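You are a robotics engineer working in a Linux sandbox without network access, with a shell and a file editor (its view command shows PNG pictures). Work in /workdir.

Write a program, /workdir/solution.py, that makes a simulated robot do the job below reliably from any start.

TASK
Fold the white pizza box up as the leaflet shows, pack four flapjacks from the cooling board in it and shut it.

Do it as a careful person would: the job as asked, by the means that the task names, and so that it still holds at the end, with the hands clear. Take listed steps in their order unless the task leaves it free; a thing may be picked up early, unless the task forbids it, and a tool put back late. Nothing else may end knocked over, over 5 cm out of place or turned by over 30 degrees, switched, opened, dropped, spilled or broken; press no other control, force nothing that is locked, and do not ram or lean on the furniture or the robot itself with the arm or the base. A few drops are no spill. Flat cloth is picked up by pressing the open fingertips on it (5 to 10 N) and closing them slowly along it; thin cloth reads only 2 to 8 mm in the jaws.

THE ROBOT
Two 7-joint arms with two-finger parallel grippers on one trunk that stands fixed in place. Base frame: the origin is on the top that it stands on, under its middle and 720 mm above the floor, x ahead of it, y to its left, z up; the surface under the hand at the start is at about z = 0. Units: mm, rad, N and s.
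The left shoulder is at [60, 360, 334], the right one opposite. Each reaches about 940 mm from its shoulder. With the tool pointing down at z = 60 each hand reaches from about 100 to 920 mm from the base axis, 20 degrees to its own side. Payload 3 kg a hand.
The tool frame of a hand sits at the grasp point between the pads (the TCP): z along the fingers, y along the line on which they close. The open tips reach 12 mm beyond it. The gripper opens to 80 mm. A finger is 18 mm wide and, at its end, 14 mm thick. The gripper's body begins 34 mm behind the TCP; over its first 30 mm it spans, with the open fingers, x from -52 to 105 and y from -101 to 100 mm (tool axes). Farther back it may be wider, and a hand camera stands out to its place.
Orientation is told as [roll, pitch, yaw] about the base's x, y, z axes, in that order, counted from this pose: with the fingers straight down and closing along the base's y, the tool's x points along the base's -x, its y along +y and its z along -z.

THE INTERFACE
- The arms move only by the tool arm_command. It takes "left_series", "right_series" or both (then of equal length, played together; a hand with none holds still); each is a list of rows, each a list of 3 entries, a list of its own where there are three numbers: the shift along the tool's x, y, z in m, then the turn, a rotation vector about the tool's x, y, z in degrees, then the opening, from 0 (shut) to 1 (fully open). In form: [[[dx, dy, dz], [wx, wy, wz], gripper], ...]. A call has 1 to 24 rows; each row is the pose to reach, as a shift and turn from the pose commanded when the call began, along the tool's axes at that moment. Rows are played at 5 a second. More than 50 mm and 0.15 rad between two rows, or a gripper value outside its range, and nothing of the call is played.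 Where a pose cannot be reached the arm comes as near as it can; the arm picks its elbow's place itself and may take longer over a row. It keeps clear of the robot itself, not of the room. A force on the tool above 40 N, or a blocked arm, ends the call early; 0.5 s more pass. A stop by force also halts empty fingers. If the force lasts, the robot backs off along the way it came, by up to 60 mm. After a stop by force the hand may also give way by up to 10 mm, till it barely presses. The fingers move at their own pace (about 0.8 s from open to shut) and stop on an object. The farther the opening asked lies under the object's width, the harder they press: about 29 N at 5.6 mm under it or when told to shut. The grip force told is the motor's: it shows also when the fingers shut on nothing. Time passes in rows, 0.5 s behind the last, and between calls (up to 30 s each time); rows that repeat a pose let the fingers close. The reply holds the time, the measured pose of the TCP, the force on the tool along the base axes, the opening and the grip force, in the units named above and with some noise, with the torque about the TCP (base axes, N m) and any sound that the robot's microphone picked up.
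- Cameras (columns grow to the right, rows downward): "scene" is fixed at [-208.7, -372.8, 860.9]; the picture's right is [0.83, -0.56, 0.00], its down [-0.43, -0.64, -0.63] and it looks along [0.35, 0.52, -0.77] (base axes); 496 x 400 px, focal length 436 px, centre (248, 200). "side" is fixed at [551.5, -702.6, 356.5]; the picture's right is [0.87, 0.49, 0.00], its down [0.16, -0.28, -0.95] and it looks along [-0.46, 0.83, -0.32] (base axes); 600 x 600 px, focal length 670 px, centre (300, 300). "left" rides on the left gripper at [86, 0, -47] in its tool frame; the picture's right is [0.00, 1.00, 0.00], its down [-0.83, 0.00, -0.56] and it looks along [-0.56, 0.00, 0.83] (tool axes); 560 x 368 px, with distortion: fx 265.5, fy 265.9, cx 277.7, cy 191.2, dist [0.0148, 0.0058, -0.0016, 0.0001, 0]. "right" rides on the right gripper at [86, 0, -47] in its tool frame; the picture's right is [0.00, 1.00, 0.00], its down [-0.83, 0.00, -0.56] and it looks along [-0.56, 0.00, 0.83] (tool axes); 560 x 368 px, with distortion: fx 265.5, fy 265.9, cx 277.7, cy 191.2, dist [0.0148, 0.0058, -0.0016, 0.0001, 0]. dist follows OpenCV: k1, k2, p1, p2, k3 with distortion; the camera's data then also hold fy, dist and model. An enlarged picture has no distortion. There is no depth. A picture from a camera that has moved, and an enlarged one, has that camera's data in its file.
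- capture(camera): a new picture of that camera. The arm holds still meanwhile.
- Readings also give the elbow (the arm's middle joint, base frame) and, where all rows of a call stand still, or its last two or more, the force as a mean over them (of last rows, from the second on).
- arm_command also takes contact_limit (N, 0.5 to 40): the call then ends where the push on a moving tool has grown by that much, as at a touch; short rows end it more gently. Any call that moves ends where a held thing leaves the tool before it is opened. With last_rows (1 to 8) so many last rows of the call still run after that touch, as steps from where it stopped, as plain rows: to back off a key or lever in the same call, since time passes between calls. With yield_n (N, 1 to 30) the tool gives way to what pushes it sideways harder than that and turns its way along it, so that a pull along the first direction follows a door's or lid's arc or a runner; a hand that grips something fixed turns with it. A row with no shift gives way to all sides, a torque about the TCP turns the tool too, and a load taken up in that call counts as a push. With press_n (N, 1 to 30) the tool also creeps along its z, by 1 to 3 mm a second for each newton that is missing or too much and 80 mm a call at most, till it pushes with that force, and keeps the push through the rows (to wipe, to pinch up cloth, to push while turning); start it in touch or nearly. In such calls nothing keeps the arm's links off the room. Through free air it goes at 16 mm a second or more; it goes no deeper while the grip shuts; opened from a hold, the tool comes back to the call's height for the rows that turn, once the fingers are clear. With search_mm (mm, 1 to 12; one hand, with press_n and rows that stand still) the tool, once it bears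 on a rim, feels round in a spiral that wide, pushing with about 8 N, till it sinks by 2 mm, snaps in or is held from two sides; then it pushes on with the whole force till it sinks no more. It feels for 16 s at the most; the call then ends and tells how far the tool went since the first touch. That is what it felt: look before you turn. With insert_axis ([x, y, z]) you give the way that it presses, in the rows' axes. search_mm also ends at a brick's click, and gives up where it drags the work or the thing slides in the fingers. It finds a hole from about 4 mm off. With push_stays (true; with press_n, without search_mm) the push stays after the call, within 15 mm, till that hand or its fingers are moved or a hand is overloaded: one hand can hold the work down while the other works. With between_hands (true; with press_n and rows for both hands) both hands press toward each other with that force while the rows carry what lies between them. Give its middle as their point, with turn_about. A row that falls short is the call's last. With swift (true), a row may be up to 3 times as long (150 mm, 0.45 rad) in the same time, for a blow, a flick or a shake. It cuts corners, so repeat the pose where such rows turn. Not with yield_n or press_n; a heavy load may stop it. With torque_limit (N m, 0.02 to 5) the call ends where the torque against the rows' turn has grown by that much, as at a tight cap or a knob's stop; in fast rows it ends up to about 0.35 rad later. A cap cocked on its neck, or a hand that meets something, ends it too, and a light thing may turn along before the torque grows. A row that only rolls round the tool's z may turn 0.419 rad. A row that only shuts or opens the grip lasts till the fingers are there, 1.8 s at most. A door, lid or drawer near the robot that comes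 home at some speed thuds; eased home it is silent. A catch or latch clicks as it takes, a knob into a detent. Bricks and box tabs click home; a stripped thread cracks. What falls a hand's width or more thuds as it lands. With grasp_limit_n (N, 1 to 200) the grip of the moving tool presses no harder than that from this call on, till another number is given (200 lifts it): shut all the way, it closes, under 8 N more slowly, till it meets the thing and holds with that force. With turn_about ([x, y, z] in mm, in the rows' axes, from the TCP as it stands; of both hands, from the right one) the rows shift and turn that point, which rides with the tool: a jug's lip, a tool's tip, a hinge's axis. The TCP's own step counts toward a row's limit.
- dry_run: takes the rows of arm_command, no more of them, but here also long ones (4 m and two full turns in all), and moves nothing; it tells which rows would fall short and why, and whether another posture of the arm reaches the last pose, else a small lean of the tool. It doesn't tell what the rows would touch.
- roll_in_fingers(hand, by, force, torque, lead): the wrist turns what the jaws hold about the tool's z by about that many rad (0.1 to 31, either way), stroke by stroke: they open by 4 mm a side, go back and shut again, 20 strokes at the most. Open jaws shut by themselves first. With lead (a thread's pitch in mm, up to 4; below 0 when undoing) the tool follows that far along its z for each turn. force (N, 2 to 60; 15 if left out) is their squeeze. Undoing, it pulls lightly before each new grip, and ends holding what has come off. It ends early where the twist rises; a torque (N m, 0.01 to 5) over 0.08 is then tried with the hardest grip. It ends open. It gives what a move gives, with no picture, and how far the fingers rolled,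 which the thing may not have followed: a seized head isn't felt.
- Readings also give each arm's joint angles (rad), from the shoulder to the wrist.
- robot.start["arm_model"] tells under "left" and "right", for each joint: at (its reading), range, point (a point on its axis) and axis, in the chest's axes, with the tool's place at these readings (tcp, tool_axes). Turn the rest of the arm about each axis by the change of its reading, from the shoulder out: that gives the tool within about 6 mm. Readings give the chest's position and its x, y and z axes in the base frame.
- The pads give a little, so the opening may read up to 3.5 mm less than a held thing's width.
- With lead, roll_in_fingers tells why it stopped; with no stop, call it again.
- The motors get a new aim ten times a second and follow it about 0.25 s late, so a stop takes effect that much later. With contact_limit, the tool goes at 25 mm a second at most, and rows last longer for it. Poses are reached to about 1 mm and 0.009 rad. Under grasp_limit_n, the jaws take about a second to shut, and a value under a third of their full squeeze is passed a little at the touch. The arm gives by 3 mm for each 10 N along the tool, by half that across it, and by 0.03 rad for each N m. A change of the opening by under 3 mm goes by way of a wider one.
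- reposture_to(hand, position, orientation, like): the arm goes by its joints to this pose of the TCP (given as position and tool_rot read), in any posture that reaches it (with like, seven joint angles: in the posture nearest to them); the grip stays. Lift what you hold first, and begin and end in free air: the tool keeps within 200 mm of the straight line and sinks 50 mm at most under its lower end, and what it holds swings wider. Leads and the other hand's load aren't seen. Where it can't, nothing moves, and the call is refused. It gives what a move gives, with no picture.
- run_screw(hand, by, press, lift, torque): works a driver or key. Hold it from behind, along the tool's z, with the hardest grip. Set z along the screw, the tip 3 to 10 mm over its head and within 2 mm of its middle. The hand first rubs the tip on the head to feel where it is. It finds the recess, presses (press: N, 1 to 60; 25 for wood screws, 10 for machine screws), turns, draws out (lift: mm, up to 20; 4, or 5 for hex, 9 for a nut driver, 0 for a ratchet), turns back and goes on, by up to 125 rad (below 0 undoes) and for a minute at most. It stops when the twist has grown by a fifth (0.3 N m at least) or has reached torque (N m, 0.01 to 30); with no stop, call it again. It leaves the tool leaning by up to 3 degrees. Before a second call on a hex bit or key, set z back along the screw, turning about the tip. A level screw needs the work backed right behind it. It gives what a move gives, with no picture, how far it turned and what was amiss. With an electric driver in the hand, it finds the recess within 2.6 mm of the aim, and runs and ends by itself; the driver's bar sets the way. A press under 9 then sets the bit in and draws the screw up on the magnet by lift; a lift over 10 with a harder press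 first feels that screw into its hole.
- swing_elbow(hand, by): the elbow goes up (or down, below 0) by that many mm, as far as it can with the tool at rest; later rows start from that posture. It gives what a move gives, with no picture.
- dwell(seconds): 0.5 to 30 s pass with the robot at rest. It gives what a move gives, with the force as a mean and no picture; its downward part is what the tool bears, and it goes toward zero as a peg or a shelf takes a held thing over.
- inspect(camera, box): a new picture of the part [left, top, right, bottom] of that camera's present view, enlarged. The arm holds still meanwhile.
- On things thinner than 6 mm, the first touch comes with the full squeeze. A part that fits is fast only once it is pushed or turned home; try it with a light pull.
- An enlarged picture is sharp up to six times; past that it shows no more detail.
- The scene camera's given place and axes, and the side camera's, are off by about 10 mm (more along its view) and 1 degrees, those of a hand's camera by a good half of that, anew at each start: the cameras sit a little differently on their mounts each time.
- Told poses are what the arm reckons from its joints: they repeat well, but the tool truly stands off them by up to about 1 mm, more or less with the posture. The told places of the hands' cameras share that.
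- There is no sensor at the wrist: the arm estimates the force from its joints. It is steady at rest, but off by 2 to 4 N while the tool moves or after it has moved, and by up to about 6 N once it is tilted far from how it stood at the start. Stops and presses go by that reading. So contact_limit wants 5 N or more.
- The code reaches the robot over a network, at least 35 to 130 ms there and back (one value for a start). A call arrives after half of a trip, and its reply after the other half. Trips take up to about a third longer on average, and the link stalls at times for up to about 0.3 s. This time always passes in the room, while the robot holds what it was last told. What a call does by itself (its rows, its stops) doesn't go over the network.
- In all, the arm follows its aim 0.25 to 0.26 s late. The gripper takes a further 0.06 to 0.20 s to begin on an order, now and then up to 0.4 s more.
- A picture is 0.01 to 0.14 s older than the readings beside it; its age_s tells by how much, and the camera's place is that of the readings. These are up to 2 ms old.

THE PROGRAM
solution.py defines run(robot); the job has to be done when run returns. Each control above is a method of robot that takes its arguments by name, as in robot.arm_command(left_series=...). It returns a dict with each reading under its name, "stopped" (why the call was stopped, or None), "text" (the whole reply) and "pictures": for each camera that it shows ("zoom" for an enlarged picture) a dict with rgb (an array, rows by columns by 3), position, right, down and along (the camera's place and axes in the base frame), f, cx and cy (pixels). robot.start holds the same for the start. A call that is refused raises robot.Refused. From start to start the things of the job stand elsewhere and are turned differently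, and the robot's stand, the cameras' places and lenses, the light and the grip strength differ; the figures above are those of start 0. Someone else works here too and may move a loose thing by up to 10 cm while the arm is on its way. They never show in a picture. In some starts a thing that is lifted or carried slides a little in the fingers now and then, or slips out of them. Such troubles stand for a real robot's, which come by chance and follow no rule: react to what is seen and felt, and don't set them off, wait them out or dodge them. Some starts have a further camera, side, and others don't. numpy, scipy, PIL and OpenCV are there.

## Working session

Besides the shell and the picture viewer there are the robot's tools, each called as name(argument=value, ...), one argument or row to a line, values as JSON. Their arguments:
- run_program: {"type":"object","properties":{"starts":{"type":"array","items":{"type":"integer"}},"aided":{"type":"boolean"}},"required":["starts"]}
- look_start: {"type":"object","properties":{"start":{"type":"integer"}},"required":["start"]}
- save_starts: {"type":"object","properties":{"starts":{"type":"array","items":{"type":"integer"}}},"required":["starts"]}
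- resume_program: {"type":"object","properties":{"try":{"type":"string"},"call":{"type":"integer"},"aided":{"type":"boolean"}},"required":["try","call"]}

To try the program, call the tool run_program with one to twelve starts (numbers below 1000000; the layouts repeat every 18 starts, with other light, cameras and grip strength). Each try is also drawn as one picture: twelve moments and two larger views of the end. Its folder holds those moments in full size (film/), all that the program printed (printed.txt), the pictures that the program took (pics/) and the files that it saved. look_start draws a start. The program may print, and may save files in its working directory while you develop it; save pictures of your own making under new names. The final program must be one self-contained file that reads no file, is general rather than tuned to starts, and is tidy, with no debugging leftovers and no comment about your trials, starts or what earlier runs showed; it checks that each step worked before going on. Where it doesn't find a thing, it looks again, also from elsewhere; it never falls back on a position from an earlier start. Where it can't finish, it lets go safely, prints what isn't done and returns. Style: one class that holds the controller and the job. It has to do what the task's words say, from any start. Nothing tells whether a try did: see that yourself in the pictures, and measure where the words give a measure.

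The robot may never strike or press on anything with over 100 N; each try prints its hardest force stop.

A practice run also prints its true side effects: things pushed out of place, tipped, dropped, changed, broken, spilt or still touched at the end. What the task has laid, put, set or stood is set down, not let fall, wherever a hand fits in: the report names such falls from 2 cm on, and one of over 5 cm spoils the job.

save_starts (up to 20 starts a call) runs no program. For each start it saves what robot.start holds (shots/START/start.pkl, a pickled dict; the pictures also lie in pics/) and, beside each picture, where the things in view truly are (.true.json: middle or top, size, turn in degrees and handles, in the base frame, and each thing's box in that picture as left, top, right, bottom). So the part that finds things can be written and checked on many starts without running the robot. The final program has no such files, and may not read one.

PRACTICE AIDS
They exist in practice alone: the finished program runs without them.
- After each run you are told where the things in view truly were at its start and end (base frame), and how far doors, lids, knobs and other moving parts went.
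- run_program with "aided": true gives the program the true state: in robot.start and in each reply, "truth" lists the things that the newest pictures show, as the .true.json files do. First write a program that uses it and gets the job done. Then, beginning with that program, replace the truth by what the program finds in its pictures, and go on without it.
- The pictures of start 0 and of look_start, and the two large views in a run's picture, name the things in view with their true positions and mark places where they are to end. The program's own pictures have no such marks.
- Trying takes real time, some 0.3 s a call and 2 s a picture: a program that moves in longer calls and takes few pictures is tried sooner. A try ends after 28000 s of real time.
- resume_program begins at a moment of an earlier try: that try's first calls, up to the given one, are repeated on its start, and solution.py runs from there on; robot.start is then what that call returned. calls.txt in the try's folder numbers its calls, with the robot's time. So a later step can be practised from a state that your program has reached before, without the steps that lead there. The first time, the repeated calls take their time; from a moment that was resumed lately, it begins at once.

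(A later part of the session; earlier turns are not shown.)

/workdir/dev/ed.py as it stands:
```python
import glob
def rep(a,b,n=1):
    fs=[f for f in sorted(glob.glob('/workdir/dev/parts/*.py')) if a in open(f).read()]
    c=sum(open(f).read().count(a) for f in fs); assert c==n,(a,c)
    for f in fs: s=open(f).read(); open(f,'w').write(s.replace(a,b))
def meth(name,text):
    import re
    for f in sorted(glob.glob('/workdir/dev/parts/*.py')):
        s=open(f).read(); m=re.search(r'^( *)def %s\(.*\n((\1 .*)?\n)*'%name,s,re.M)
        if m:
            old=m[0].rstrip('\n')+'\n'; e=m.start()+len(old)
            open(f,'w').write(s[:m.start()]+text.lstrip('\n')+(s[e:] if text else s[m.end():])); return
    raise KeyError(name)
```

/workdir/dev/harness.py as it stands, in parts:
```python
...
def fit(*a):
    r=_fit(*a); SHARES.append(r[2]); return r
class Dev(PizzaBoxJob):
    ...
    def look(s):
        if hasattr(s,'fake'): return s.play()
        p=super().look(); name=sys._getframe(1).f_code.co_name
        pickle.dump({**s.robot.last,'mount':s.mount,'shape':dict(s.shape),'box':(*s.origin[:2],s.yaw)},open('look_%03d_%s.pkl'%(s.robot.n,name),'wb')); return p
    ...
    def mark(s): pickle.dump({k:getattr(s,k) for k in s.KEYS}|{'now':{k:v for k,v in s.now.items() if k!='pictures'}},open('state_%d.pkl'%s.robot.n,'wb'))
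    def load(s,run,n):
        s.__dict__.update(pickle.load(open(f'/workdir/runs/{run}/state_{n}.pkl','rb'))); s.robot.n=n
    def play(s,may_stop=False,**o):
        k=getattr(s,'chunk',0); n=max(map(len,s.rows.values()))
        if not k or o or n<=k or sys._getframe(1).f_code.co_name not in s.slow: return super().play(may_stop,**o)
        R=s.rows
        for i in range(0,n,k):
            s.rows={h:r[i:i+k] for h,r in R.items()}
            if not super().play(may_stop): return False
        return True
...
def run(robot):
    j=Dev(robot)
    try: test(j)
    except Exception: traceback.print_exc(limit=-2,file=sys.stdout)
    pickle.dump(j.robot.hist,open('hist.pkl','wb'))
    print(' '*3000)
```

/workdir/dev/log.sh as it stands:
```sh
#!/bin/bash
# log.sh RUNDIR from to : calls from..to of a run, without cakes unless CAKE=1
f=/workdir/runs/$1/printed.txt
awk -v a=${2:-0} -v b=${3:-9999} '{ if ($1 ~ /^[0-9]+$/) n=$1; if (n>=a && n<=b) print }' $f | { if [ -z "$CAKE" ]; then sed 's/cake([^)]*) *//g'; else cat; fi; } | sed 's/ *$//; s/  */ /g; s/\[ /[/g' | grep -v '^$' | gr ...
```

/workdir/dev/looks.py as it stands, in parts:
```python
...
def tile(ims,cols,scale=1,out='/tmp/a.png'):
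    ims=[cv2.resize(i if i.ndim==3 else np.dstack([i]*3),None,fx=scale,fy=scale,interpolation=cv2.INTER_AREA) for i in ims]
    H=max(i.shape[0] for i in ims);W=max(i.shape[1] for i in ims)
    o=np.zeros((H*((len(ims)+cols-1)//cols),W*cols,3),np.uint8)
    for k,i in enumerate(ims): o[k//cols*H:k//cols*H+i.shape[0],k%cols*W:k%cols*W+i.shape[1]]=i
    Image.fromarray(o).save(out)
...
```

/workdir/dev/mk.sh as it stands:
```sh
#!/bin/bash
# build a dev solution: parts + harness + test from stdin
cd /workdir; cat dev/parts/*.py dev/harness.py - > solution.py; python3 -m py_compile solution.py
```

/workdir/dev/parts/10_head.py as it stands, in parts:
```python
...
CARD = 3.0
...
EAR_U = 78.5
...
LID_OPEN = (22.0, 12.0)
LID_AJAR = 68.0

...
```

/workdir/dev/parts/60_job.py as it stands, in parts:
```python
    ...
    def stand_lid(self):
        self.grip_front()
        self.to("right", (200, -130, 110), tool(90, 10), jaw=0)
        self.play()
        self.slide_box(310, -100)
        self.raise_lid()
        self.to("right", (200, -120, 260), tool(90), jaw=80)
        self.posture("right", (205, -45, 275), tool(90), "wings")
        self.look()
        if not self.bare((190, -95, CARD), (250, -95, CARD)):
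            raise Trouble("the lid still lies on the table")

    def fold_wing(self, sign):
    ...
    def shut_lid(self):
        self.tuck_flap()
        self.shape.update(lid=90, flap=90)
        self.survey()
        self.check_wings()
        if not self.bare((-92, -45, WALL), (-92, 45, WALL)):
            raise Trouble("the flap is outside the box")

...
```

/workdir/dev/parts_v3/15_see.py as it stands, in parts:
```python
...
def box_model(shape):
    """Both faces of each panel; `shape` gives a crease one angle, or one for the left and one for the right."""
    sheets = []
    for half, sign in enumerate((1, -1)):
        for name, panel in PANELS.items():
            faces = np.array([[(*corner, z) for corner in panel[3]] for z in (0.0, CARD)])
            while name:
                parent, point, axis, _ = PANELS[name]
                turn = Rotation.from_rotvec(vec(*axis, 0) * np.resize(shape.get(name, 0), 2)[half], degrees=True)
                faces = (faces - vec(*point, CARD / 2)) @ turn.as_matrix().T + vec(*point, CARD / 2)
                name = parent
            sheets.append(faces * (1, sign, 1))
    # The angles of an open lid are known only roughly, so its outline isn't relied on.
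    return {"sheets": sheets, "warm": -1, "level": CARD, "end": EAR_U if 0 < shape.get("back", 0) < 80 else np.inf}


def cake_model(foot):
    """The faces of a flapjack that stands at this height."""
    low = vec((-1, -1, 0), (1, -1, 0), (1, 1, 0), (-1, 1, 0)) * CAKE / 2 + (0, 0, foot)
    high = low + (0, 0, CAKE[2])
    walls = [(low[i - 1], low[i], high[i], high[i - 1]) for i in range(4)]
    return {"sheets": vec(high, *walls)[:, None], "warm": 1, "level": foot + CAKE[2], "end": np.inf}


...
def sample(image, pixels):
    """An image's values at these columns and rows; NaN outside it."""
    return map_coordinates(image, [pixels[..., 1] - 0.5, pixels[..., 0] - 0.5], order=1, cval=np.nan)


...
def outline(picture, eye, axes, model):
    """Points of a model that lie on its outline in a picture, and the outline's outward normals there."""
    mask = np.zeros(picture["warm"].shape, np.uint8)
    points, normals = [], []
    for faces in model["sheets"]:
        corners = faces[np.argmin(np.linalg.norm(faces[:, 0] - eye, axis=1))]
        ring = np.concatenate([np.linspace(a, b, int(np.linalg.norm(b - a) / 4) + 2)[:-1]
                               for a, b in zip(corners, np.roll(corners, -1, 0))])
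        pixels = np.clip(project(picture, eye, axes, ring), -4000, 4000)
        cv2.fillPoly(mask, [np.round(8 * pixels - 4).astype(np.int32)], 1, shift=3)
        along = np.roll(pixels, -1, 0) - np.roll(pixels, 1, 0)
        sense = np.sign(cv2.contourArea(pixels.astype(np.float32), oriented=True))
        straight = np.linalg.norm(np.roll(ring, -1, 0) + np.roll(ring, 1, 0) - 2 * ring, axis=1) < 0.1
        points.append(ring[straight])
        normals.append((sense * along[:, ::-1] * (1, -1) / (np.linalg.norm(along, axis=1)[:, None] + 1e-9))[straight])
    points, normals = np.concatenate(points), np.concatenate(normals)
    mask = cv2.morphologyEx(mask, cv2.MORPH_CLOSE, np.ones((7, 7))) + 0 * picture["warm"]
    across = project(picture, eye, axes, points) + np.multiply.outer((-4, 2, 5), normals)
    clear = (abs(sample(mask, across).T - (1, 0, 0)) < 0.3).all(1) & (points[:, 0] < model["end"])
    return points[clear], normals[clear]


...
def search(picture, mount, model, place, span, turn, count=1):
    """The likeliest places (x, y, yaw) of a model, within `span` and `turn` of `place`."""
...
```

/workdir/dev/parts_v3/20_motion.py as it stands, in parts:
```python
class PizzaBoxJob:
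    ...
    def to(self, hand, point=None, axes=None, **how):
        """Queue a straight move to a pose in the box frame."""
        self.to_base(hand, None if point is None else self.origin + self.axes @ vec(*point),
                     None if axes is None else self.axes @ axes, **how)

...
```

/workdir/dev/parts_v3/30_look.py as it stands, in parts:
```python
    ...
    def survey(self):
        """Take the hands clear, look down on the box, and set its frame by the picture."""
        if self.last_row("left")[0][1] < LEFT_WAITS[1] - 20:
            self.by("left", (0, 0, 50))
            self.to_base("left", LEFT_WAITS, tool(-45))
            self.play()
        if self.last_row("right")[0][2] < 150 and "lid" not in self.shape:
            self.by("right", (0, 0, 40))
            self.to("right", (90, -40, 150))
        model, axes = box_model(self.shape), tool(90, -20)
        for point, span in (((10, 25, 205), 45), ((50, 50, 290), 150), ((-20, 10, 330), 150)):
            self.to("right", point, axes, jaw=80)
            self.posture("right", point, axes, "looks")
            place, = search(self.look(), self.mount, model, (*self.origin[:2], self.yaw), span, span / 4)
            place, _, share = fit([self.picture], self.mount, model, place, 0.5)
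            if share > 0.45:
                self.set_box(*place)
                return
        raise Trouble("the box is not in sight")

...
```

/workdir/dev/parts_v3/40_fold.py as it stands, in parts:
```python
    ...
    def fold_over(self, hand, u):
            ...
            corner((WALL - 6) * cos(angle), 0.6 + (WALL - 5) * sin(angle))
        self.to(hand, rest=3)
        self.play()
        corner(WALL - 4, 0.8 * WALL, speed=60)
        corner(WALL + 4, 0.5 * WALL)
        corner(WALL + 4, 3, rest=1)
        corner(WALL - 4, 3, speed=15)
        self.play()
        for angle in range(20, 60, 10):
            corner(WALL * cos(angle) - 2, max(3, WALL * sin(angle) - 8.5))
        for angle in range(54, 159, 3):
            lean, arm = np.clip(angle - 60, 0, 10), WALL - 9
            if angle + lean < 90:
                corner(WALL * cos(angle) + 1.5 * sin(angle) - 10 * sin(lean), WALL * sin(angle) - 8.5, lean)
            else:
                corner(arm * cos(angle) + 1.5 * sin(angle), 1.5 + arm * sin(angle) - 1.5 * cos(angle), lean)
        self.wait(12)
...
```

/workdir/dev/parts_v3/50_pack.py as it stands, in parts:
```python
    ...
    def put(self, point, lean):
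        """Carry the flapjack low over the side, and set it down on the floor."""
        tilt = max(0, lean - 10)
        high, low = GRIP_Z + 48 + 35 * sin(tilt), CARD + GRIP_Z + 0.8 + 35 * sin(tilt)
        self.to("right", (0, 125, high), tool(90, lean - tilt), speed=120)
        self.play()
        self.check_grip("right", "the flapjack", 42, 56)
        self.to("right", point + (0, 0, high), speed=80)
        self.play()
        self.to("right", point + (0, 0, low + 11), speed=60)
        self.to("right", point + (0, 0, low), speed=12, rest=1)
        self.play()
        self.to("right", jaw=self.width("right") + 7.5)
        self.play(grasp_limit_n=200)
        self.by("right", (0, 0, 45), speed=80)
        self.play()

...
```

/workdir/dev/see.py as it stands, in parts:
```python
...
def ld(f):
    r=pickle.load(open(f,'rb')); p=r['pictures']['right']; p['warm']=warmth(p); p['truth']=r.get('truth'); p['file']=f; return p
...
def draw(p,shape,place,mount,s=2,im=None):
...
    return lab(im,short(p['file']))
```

resume_program(
  try="082_start14",
  call=20,
  aided=true,
)

```text
start 14: the program ran to its end; ended at 129 s after 28 calls; force stops 1, the hardest at 40 N; side effects: none; picture: runs/083_start14/film.png
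truly, at the start (base frame, mm): white pizza box middle [148.0, -130.0, 2.0], turned -84.0 degrees; flapjack middle [98.0, 226.0, 19.0], turned -84.0 degrees; white pizza box inside top [150.0, -129.0, 3.0], turned -84.0 degrees; flapjack middle [202.0, 134.0, 19.0], turned -83.0 degrees; flapjack middle [98.0, 134.0, 19.0], turned -87.0 degrees; flapjack middle [202.0, 226.0, 19.0], turned -91.0 degrees; leaflet middle [466.0, 284.0, 133.0], turned -88.0 degrees; white pizza box lid flap middle [434.0, -99.0, 2.0], turned to 0.0 degrees (shut 90.0, open 0.0); white pizza box left lid wing middle [337.0, -22.0, 2.0], turned to 0.0 degrees (shut 90.0, open 0.0); white pizza box lid middle [343.0, -108.0, 2.0], turned to 0.0 degrees (shut 90.0, open 0.0)
truly, at the end (base frame, mm): white pizza box middle [318.0, -121.0, 2.0], turned -90.0 degrees; flapjack middle [98.0, 226.0, 19.0], turned -84.0 degrees; white pizza box inside top [320.0, -121.0, 3.0], turned -90.0 degrees; flapjack middle [202.0, 134.0, 19.0], turned -83.0 degrees; flapjack middle [98.0, 134.0, 19.0], turned -87.0 degrees; flapjack middle [202.0, 226.0, 19.0], turned -91.0 degrees; cooling board middle [150.0, 180.0, 4.0], turned -90.0 degrees; white pizza box left front ear middle [216.0, -26.0, 2.0], turned to 0.3 degrees (shut 90.0, open 0.0); leaflet middle [466.0, 284.0, 133.0], turned -88.0 degrees; white pizza box left side middle [318.0, -25.0, 2.0], turned to 0.3 degrees (shut 90.0, open 0.0); white pizza box back wall middle [419.0, -121.0, 2.0], turned to -0.0 degrees (shut 90.0, open 0.0); white pizza box right side middle [318.0, -217.0, 2.0], turned to 0.6 degrees (shut 90.0, open 0.0); white pizza box right back ear middle [418.0, -216.0, 2.0], turned to 0.8 degrees (shut 90.0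, open 0.0); white pizza box left back ear middle [418.0, -26.0, 2.0], turned to 0.4 degrees (shut 90.0, open 0.0); white pizza box front wall middle [217.0, -121.0, 2.0], turned to 0.4 degrees (shut 90.0, open 0.0); white pizza box lid middle [514.0, -121.0, 2.0], turned to 0.0 degrees (shut 90.0, open 0.0)
truly, parts that move: white pizza box lid flap turns from 90 (shut) to 0 (open) degrees: 0 at the start, 0 to 0 on the way, 0 at the end; white pizza box left lid wing turns from 90 (shut) to 0 (open) degrees: 0 at the start, 0 to 0 on the way, 0 at the end; white pizza box lid turns from 90 (shut) to 0 (open) degrees: 0 at the start, -0.1 to 0 on the way, 0 at the end; white pizza box back wall turns from 90 (shut) to 0 (open) degrees: -0 at the start, -0 to 0.1 on the way, -0 at the end; white pizza box right lid wing turns from 90 (shut) to 0 (open) degrees: 0 at the start, 0 to 0 on the way, 0 at the end; white pizza box left back ear turns from 90 (shut) to 0 (open) degrees: 0 at the start, 0 to 0.4 on the way, 0.4 at the end; white pizza box right back ear turns from 90 (shut) to 0 (open) degrees: 0 at the start, 0 to 0.8 on the way, 0.8 at the end; white pizza box left side turns from 90 (shut) to 0 (open) degrees: 0 at the start, 0 to 0.3 on the way, 0.3 at the end
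```

resume_program(
  try="082_start14",
  call=260,
  aided=true,
)

```text
start 14: the program ran to its end; ended at 736 s after 38 calls; force stops 0; side effects: none; picture: runs/084_start14/film.png
truly, at the start (base frame, mm): white pizza box middle [148.0, -130.0, 2.0], turned -84.0 degrees; flapjack middle [98.0, 226.0, 19.0], turned -84.0 degrees; white pizza box inside top [150.0, -129.0, 3.0], turned -84.0 degrees; flapjack middle [202.0, 134.0, 19.0], turned -83.0 degrees; flapjack middle [98.0, 134.0, 19.0], turned -87.0 degrees; flapjack middle [202.0, 226.0, 19.0], turned -91.0 degrees; leaflet middle [466.0, 284.0, 133.0], turned -88.0 degrees; white pizza box lid flap middle [434.0, -99.0, 2.0], turned to 0.0 degrees (shut 90.0, open 0.0); white pizza box left lid wing middle [337.0, -22.0, 2.0], turned to 0.0 degrees (shut 90.0, open 0.0); white pizza box lid middle [343.0, -108.0, 2.0], turned to 0.0 degrees (shut 90.0, open 0.0)
truly, at the end (base frame, mm): white pizza box middle [365.0, -172.0, 2.0], turned -91.0 degrees; flapjack middle [329.0, -197.0, 14.0], turned -91.0 degrees; white pizza box inside top [367.0, -172.0, 3.0], turned -91.0 degrees; flapjack middle [330.0, -144.0, 14.0], turned -91.0 degrees; flapjack middle [402.0, -200.0, 14.0], turned -91.0 degrees; flapjack middle [403.0, -148.0, 14.0], turned -92.0 degrees; white pizza box lid middle [372.0, -172.0, 39.0], turned to 94.0 degrees (shut 90.0, open 0.0); white pizza box left lid wing middle [372.0, -99.0, 24.0], turned to 86.9 degrees (shut 90.0, open 0.0); white pizza box wall top middle [287.0, -170.0, 40.0], turned to 83.8 degrees (shut 90.0, open 0.0); white pizza box left side middle [367.0, -95.0, 21.0], turned to 89.3 degrees (shut 90.0, open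 0.0); white pizza box left back ear middle [445.0, -119.0, 21.0], turned to 89.2 degrees (shut 90.0, open 0.0); white pizza box back wall middle [448.0, -174.0, 21.0], turned to 86.7 degrees (shut 90.0, open 0.0); white pizza box lid flap middle [295.0, -170.0, 23.0], turned to 85.3 degrees (shut 90.0, open 0.0); white pizza box inner wall middle [291.0, -170.0, 22.0], turned to 95.0 degrees (shut 90.0, open 0.0); white pizza box right lid wing middle [368.0, -244.0, 24.0], turned to 86.8 degrees (shut 90.0, open 0.0); white pizza box front wall middle [283.0, -170.0, 21.0], turned to 89.2 degrees (shut 90.0, open 0.0)
truly, parts that move: white pizza box lid flap turns from 90 (shut) to 0 (open) degrees: 0 at the start, 0 to 97 on the way, 85.3 at the end; white pizza box left lid wing turns from 90 (shut) to 0 (open) degrees: 0 at the start, 0 to 88.9 on the way, 86.9 at the end; white pizza box lid turns from 90 (shut) to 0 (open) degrees: 0 at the start, 0 to 94 on the way, 94 at the end; white pizza box wall top turns from 90 (shut) to 0 (open) degrees: 84.6 at the start, 83.8 to 84.7 on the way, 83.8 at the end; white pizza box left side turns from 90 (shut) to 0 (open) degrees: 89.5 at the start, 89.3 to 89.5 on the way, 89.3 at the end; white pizza box left back ear turns from 90 (shut) to 0 (open) degrees: 82.4 at the start, 82.4 to 90 on the way, 89.2 at the end; white pizza box inner wall turns from 90 (shut) to 0 (open) degrees: 94.3 at the start, 94.3 to 96 on the way, 95 at the end; white pizza box front wall turns from 90 (shut) to 0 (open) degrees: 89.2 at the start, 89.2 to 89.5 on the way, 89.2 at the end
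```

```bash
cd /workdir/dev; ./log.sh 084_start14 261 330 | cut -c1-200; ls ../runs/084_start14/pics | tail -2
```

```text
261 draw_lid_do t590 L[-137.6 299.8 259.8] F[1 0 1] w24.1 R[196.9 -116.5 222. ] F[0 -1 0] w0.0 BOX(385,-170,2 y0 t0) bw=45 l=10 lbe=85 llw=56 ls=89 rbe=85 rlw=55 rs=89
262 draw_lid_do repo t592 L[-137.6 299.9 259.8] F[0 0 1] w24.1 R[197.3 -115.9 212.8] F[0 0 0] w0.0
263 draw_lid_do t594 L[191.7 119.7 222.1] F[0 1 2] w0.0 R[197.2 -116.2 212.7] F[0 1 1] w0.0 rfe=90 wt=84
264 draw_lid_do repo t596 L[192. 119.4 212.6] F[1 -1 3] w0.0 R[197.2 -115.8 212.7] F[0 1 1] w0.0
265 draw_lid_do t600 L[97.7 99.3 177.7] F[1 0 2] w0.0 R[102.9 -95.8 177.9] F[0 0 1] w0.0 BOX(386,-172,2 y-1 t0) bw=72 l=14 lbe=88 rbe=88
266 draw_lid_do t602 L[92.6 89.4 177.7] F[2 5 3] w0.0 R[98.1 -86.5 178.2] F[0 -7 1] w0.0 llw=85 rlw=85
267 draw_lid_do t603 L[84.3 89.3 177.4] F[1 5 1] w0.0 R[89.9 -86.5 177.8] F[0 -4 1] w0.0 BOX(386,-170,2 y-1 t0) bw=74 l=15
268 draw_lid_do t604 L[51.7 88.9 172.5] F[2 6 1] w0.0 R[57.9 -86. 172.6] F[1 -5 2] w0.0 bw=84 l=18 lbe=89 llw=87 rbe=89
269 draw_lid_do t605 L[22.8 89.5 161.4] F[2 6 1] w0.0 R[29.1 -86.1 161.3] F[1 -5 2] w0.0 bw=91 l=22 lbe=90 llw=88 rbe=90 rlw=84
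270 draw_lid_do t607 L[-0.1 89.4 145.2] F[0 5 2] w0.0 R[7.1 -85.5 144. ] F[0 -4 2] w0.0 BOX(384,-170,2 y-1 t0) l=34 llw=89
271 draw_lid_do t608 L[-18.3 90. 125. ] F[1 6 5] w0.0 R[-10.1 -85.9 123.1] F[-1 -7 1] w0.0 iw=95 l=46 llw=87
272 draw_lid_do t610 L[-31.3 89.5 101.1] F[0 6 2] w0.0 R[-23.4 -85.8 99.5] F[-1 -6 2] w0.0 BOX(384,-172,2 y-2 t0) fw=89 l=58 rlw=86
273 draw_lid_do t611 L[-39.2 89.5 75.5] F[1 5 2] w0.0 R[-31.3 -85.9 73.6] F[1 -4 1] w0.0 l=70
274 draw_lid_do dwel t622 L[-39.2 89.5 75.5] F[1 5 1] w0.0 R[-31.4 -85.9 73.6] F[1 -5 2] w0.0
275 draw_lid_do t624 L[-9.1 120.6 166.2] F[0 0 0] w0.0 R[-1.8 -118.1 163.7] F[-1 0 0] w0.0
276 survey t627 L[-137.3 299.8 259.6] F[1 0 -1] w0.0 R[-1.7 -117.8 163.6] F[-1 0 -1] w0.0
277 survey t629 L[-137.2 299.8 259.5] F[0 1 2] w0.0 R[10.2 24.1 205.1] F[0 0 1] w79.6
278 survey repo t631 L[-137.3 299.8 259.5] F[0 0 2] w0.0 R[9.9 25.2 205.4] F[-1 0 1] w79.6
279 survey capt t0 lf=61
 survey at [383.8 -173.2 -1.4] moved [-0.7 -1.9 -0.9] share 0.54 err [-0.2 -1.2 0.3]
STEP 16 tuck the flap in and shut the lid after call 279
280 tuck_flap t635 L[-141.3 299.6 259.5] F[1 -1 2] w0.0 R[110.9 -4. 38.5] F[1 0 1] w79.6
281 tuck_flap t638 L[-61. 41.9 114.7] F[0 0 2] w79.6 R[111.1 -4.9 38.1] F[-1 0 0] w79.6
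282 tuck_flap t640 L[-60.7 42.1 115.1] F[1 0 2] w79.6 R[96. -5.2 38.4] F[1 -1 1] w79.6
283 tuck_flap t643 L[-60.7 41.5 74. ] F[2 -1 3] w79.6 R[96.1 -5.1 38. ] F[3 0 0] w79.6 BOX(368,-172,2 y-1 t0) l=77
284 tuck_flap t647 L[-34.6 42. 68.1] F[-6 1 5] w79.9 R[96.9 -4.9 38.2] F[3 -1 0] w79.6 bw=90 l=78 lf=97
285 tuck_flap t649 L[-34.7 42.1 61.5] F[-4 1 6] w79.9 R[97.4 -5. 38.2] F[4 -1 0] w79.6 l=83
286 tuck_flap t650 L[-44.3 42.6 75.1] F[-1 0 0] w79.6 R[95.7 -4.9 38.2] F[0 -1 0] w79.6 BOX(366,-172,2 y-1 t0) bw=89 lf=92
287 tuck_flap t652 L[-57.6 32.1 76. ] F[0 1 2] w0.0 R[95.9 -4.7 38.2] F[1 -1 0] w79.6 bw=86 l=86 lbe=89 lf=88 rbe=89
288 tuck_flap t655 L[-58.7 31.7 56.2] F[0 0 4] w0.0 R[95.8 -4.8 38.2] F[-1 0 0] w79.6 l=93 lf=86
289 tuck_flap t656 L[-58.4 32. 53.3] F[0 0 6] w0.0 R[95.8 -4.7 38.2] F[0 0 0] w79.6 l=94
290 tuck_flap dwel t667 L[-58.4 31.9 52.6] F[2 0 4] w0.0 R[95.8 -4.7 38.2] F[0 0 -1] w79.6 bw=87 lf=85
291 tuck_flap t669 L[-58.3 32.8 132.3] F[-1 0 0] w0.0 R[111. -4.6 118.2] F[0 0 0] w79.6
292 survey t671 L[-125.4 299.8 259.5] F[0 -1 2] w0.0 R[111.1 -4.4 118. ] F[0 0 1] w79.6
293 survey t674 L[-125.5 299.8 259.5] F[2 0 0] w0.0 R[10.2 25. 205.3] F[0 0 2] w79.6
294 survey repo t675 L[-125.4 299.7 259.5] F[3 -1 -1] w0.0 R[10.2 25. 205.1] F[0 1 2] w79.6
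 survey at [364.4 -171.6 -1.4] moved [-3.4 1.2 0.1] share 0.50 err [-0.6 0.4 -0.2]
296 test dwel t706 L[-121.6 298.7 259.5] F[1 0 1] w0.0 R[13.7 23.8 205.1] F[0 0 2] w79.6
297 test dwel t736 L[-121.6 298.7 259.5] F[0 0 1] w0.0 R[13.7 23.8 205.1] F[1 0 1] w79.6
298 snap insp t0
346_zoom.json
346_zoom.png
```

```bash
cd /workdir/dev; cat looks.py see.py; python3 looks.py 2 1.4 ../runs/084_start14/look_*survey.pkl
```

```text
import pickle,glob,sys,numpy as np,cv2
from PIL import Image
def tile(ims,cols,scale=1,out='/tmp/a.png'):
    ims=[cv2.resize(i if i.ndim==3 else np.dstack([i]*3),None,fx=scale,fy=scale,interpolation=cv2.INTER_AREA) for i in ims]
    H=max(i.shape[0] for i in ims);W=max(i.shape[1] for i in ims)
    o=np.zeros((H*((len(ims)+cols-1)//cols),W*cols,3),np.uint8)
    for k,i in enumerate(ims): o[k//cols*H:k//cols*H+i.shape[0],k%cols*W:k%cols*W+i.shape[1]]=i
    Image.fromarray(o).save(out)
def lab(im,t):
    im=np.ascontiguousarray(im).copy(); cv2.putText(im,t,(4,18),0,.6,(0,255,255),1); return im
def ld(f):
    r=pickle.load(open(f,'rb')); return r,list(r['pictures'].values())[0]
def short(f): return f.split('/')[-2][:3]+'_'+f.split('/')[-2][9:]+' '+f.split('/')[-1][5:-4]
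if __name__=='__main__':
    fs=sys.argv[3:]
    tile([lab(ld(f)[1]['rgb'],short(f)) for f in fs],int(sys.argv[1]),float(sys.argv[2]))
import pickle,glob,sys,os
exec(open('/workdir/dev/parts/10_head.py').read()+open('/workdir/dev/parts/15_see.py').read())
sys.path.insert(0,'/workdir/dev')
from looks import tile,lab,short
np.set_printoptions(precision=1,suppress=True,linewidth=200)
def ld(f):
    r=pickle.load(open(f,'rb')); p=r['pictures']['right']; p['warm']=warmth(p); p['truth']=r.get('truth'); p['file']=f; return p
def true_box(p):
    T={t['name']:t for t in p['truth']}; t=T['white pizza box']; yaw=t['yaw']+90
    ys=[np.degrees(np.arctan2(u['axis'][1],u['axis'][0])) for n,u in T.items() if n[16:] in('back wall','lid','lid flap','left side','right side','front wall')]
    if ys: yaw+=np.mean([(y-yaw+45)%90-45 for y in ys])
    return vec(t['centre'][0],t['centre'][1],yaw)
def angles(p): return {t['name'][16:]:t['now'] for t in p['truth'] if 'now' in t and 'pizza' in t['name']}
def draw(p,shape,place,mount,s=2,im=None):
    if im is None: im=cv2.resize(p['rgb'],None,fx=s,fy=s,interpolation=cv2.INTER_CUBIC)
    v=camera(p,mount,place); P,N=outline(p,*v,shape); px=project(p,*v,P); o=edges(shape['warm']*p['warm'],px,N,4)
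    for q,k in zip(px,o): cv2.circle(im,tuple(np.round(q*s-.5).astype(int)),1,(0,255,0) if abs(k)<3 else (255,0,0),-1)
    return lab(im,short(p['file']))
```

View /tmp/a.png

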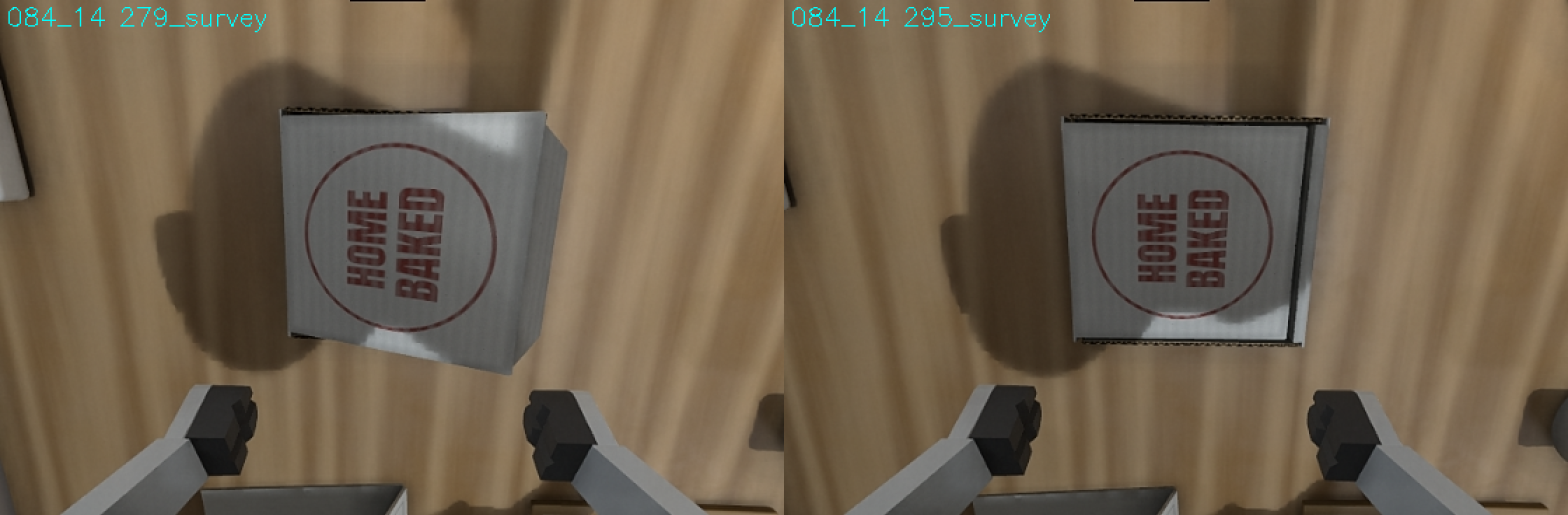

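View /workdir/runs/084_start14/pics/346_zoom.png

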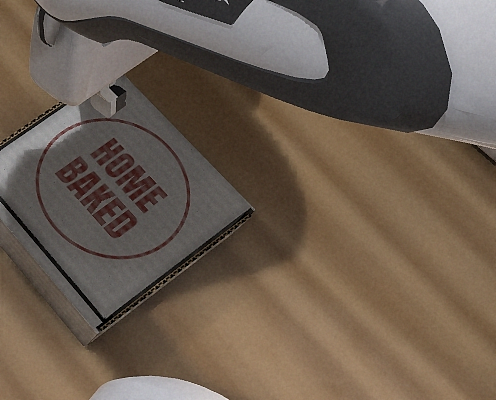

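```bash
cd /workdir/dev; cat > /tmp/v.py <<'E'
import sys; sys.path.insert(0,'/workdir/dev')
from see import *
ims=[]
for f in sys.argv[1:]:
    r=pickle.load(open(f,'rb')); p=ld(f); m=box_model(r['shape'])
    pl,=search(p,r['mount'],m,r['box'],45,11); pl,mo,sh=fit([p],r['mount'],m,pl,.5); print(f[-30:],pl,sh)
    ims.append(draw(p,m,pl,mo,3)[120:900,450:1350])
tile(ims,2,.85)
E
python3 /tmp/v.py ../runs/084_start14/look_*survey.pkl
```

```text
84_start14/look_279_survey.pkl [ 389.3 -173.7   -1.7] 0.4325488614965915
84_start14/look_295_survey.pkl [ 364.4 -171.6   -1.4] 0.4959214850166447
```

View /tmp/a.png

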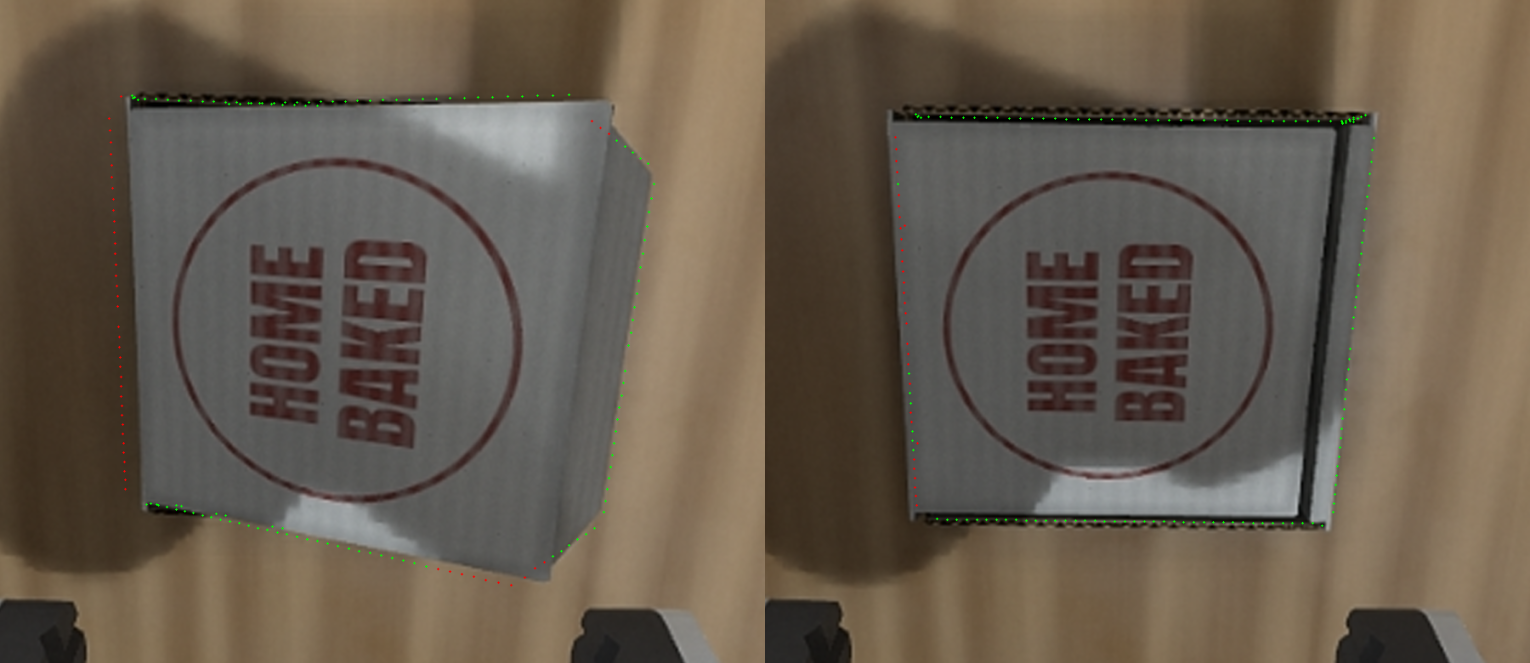

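```bash
cd /workdir/dev; cat > /tmp/e.py <<'E'
from ed import *
rep('''    clear = (abs(sample(mask, across).T - (1, 0, 0)) < 0.3).all(1) & (points[:, 0] < model["end"])''',
'''    clear = (abs(sample(mask, across).T - (1, 0, 0)) < 0.3).all(1) & (points < model["sure"]).all(1)''')
rep('''    return {"sheets": sheets, "warm": -1, "level": CARD, "end": EAR_U if 0 < shape.get("back", 0) < 80 else np.inf}''',
'''    sure = (EAR_U if 0 < shape.get("back", 0) < 80 else np.inf, np.inf, 65)
    return {"sheets": sheets, "warm": -1, "level": CARD, "sure": sure}''')
rep('"end": np.inf}','"sure": np.inf}')
rep('''            if share > 0.45:
                self.set_box''','''            if share > 0.4:
                self.set_box''')
rep('LID_AJAR = 68.0','LID_AJAR = 70.0')
rep('self.shape.update(lid=90, flap=90)','self.shape.update(back=87, lid=93, flap=87)')
rep('for angle in range(20, 60, 10):','for angle in range(20, 51, 5):')
rep('''        self.to("right", point + (0, 0, high), speed=80)
        self.play()
''','''        self.look()
        self.to("right", point + (0, 0, high), speed=80)
        self.look()
''')
E
PYTHONPATH=. python3 /tmp/e.py; ./mk.sh <<'E'
def test(j):
    j.run(); j.mark()
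E
```

```text
(no output)
```

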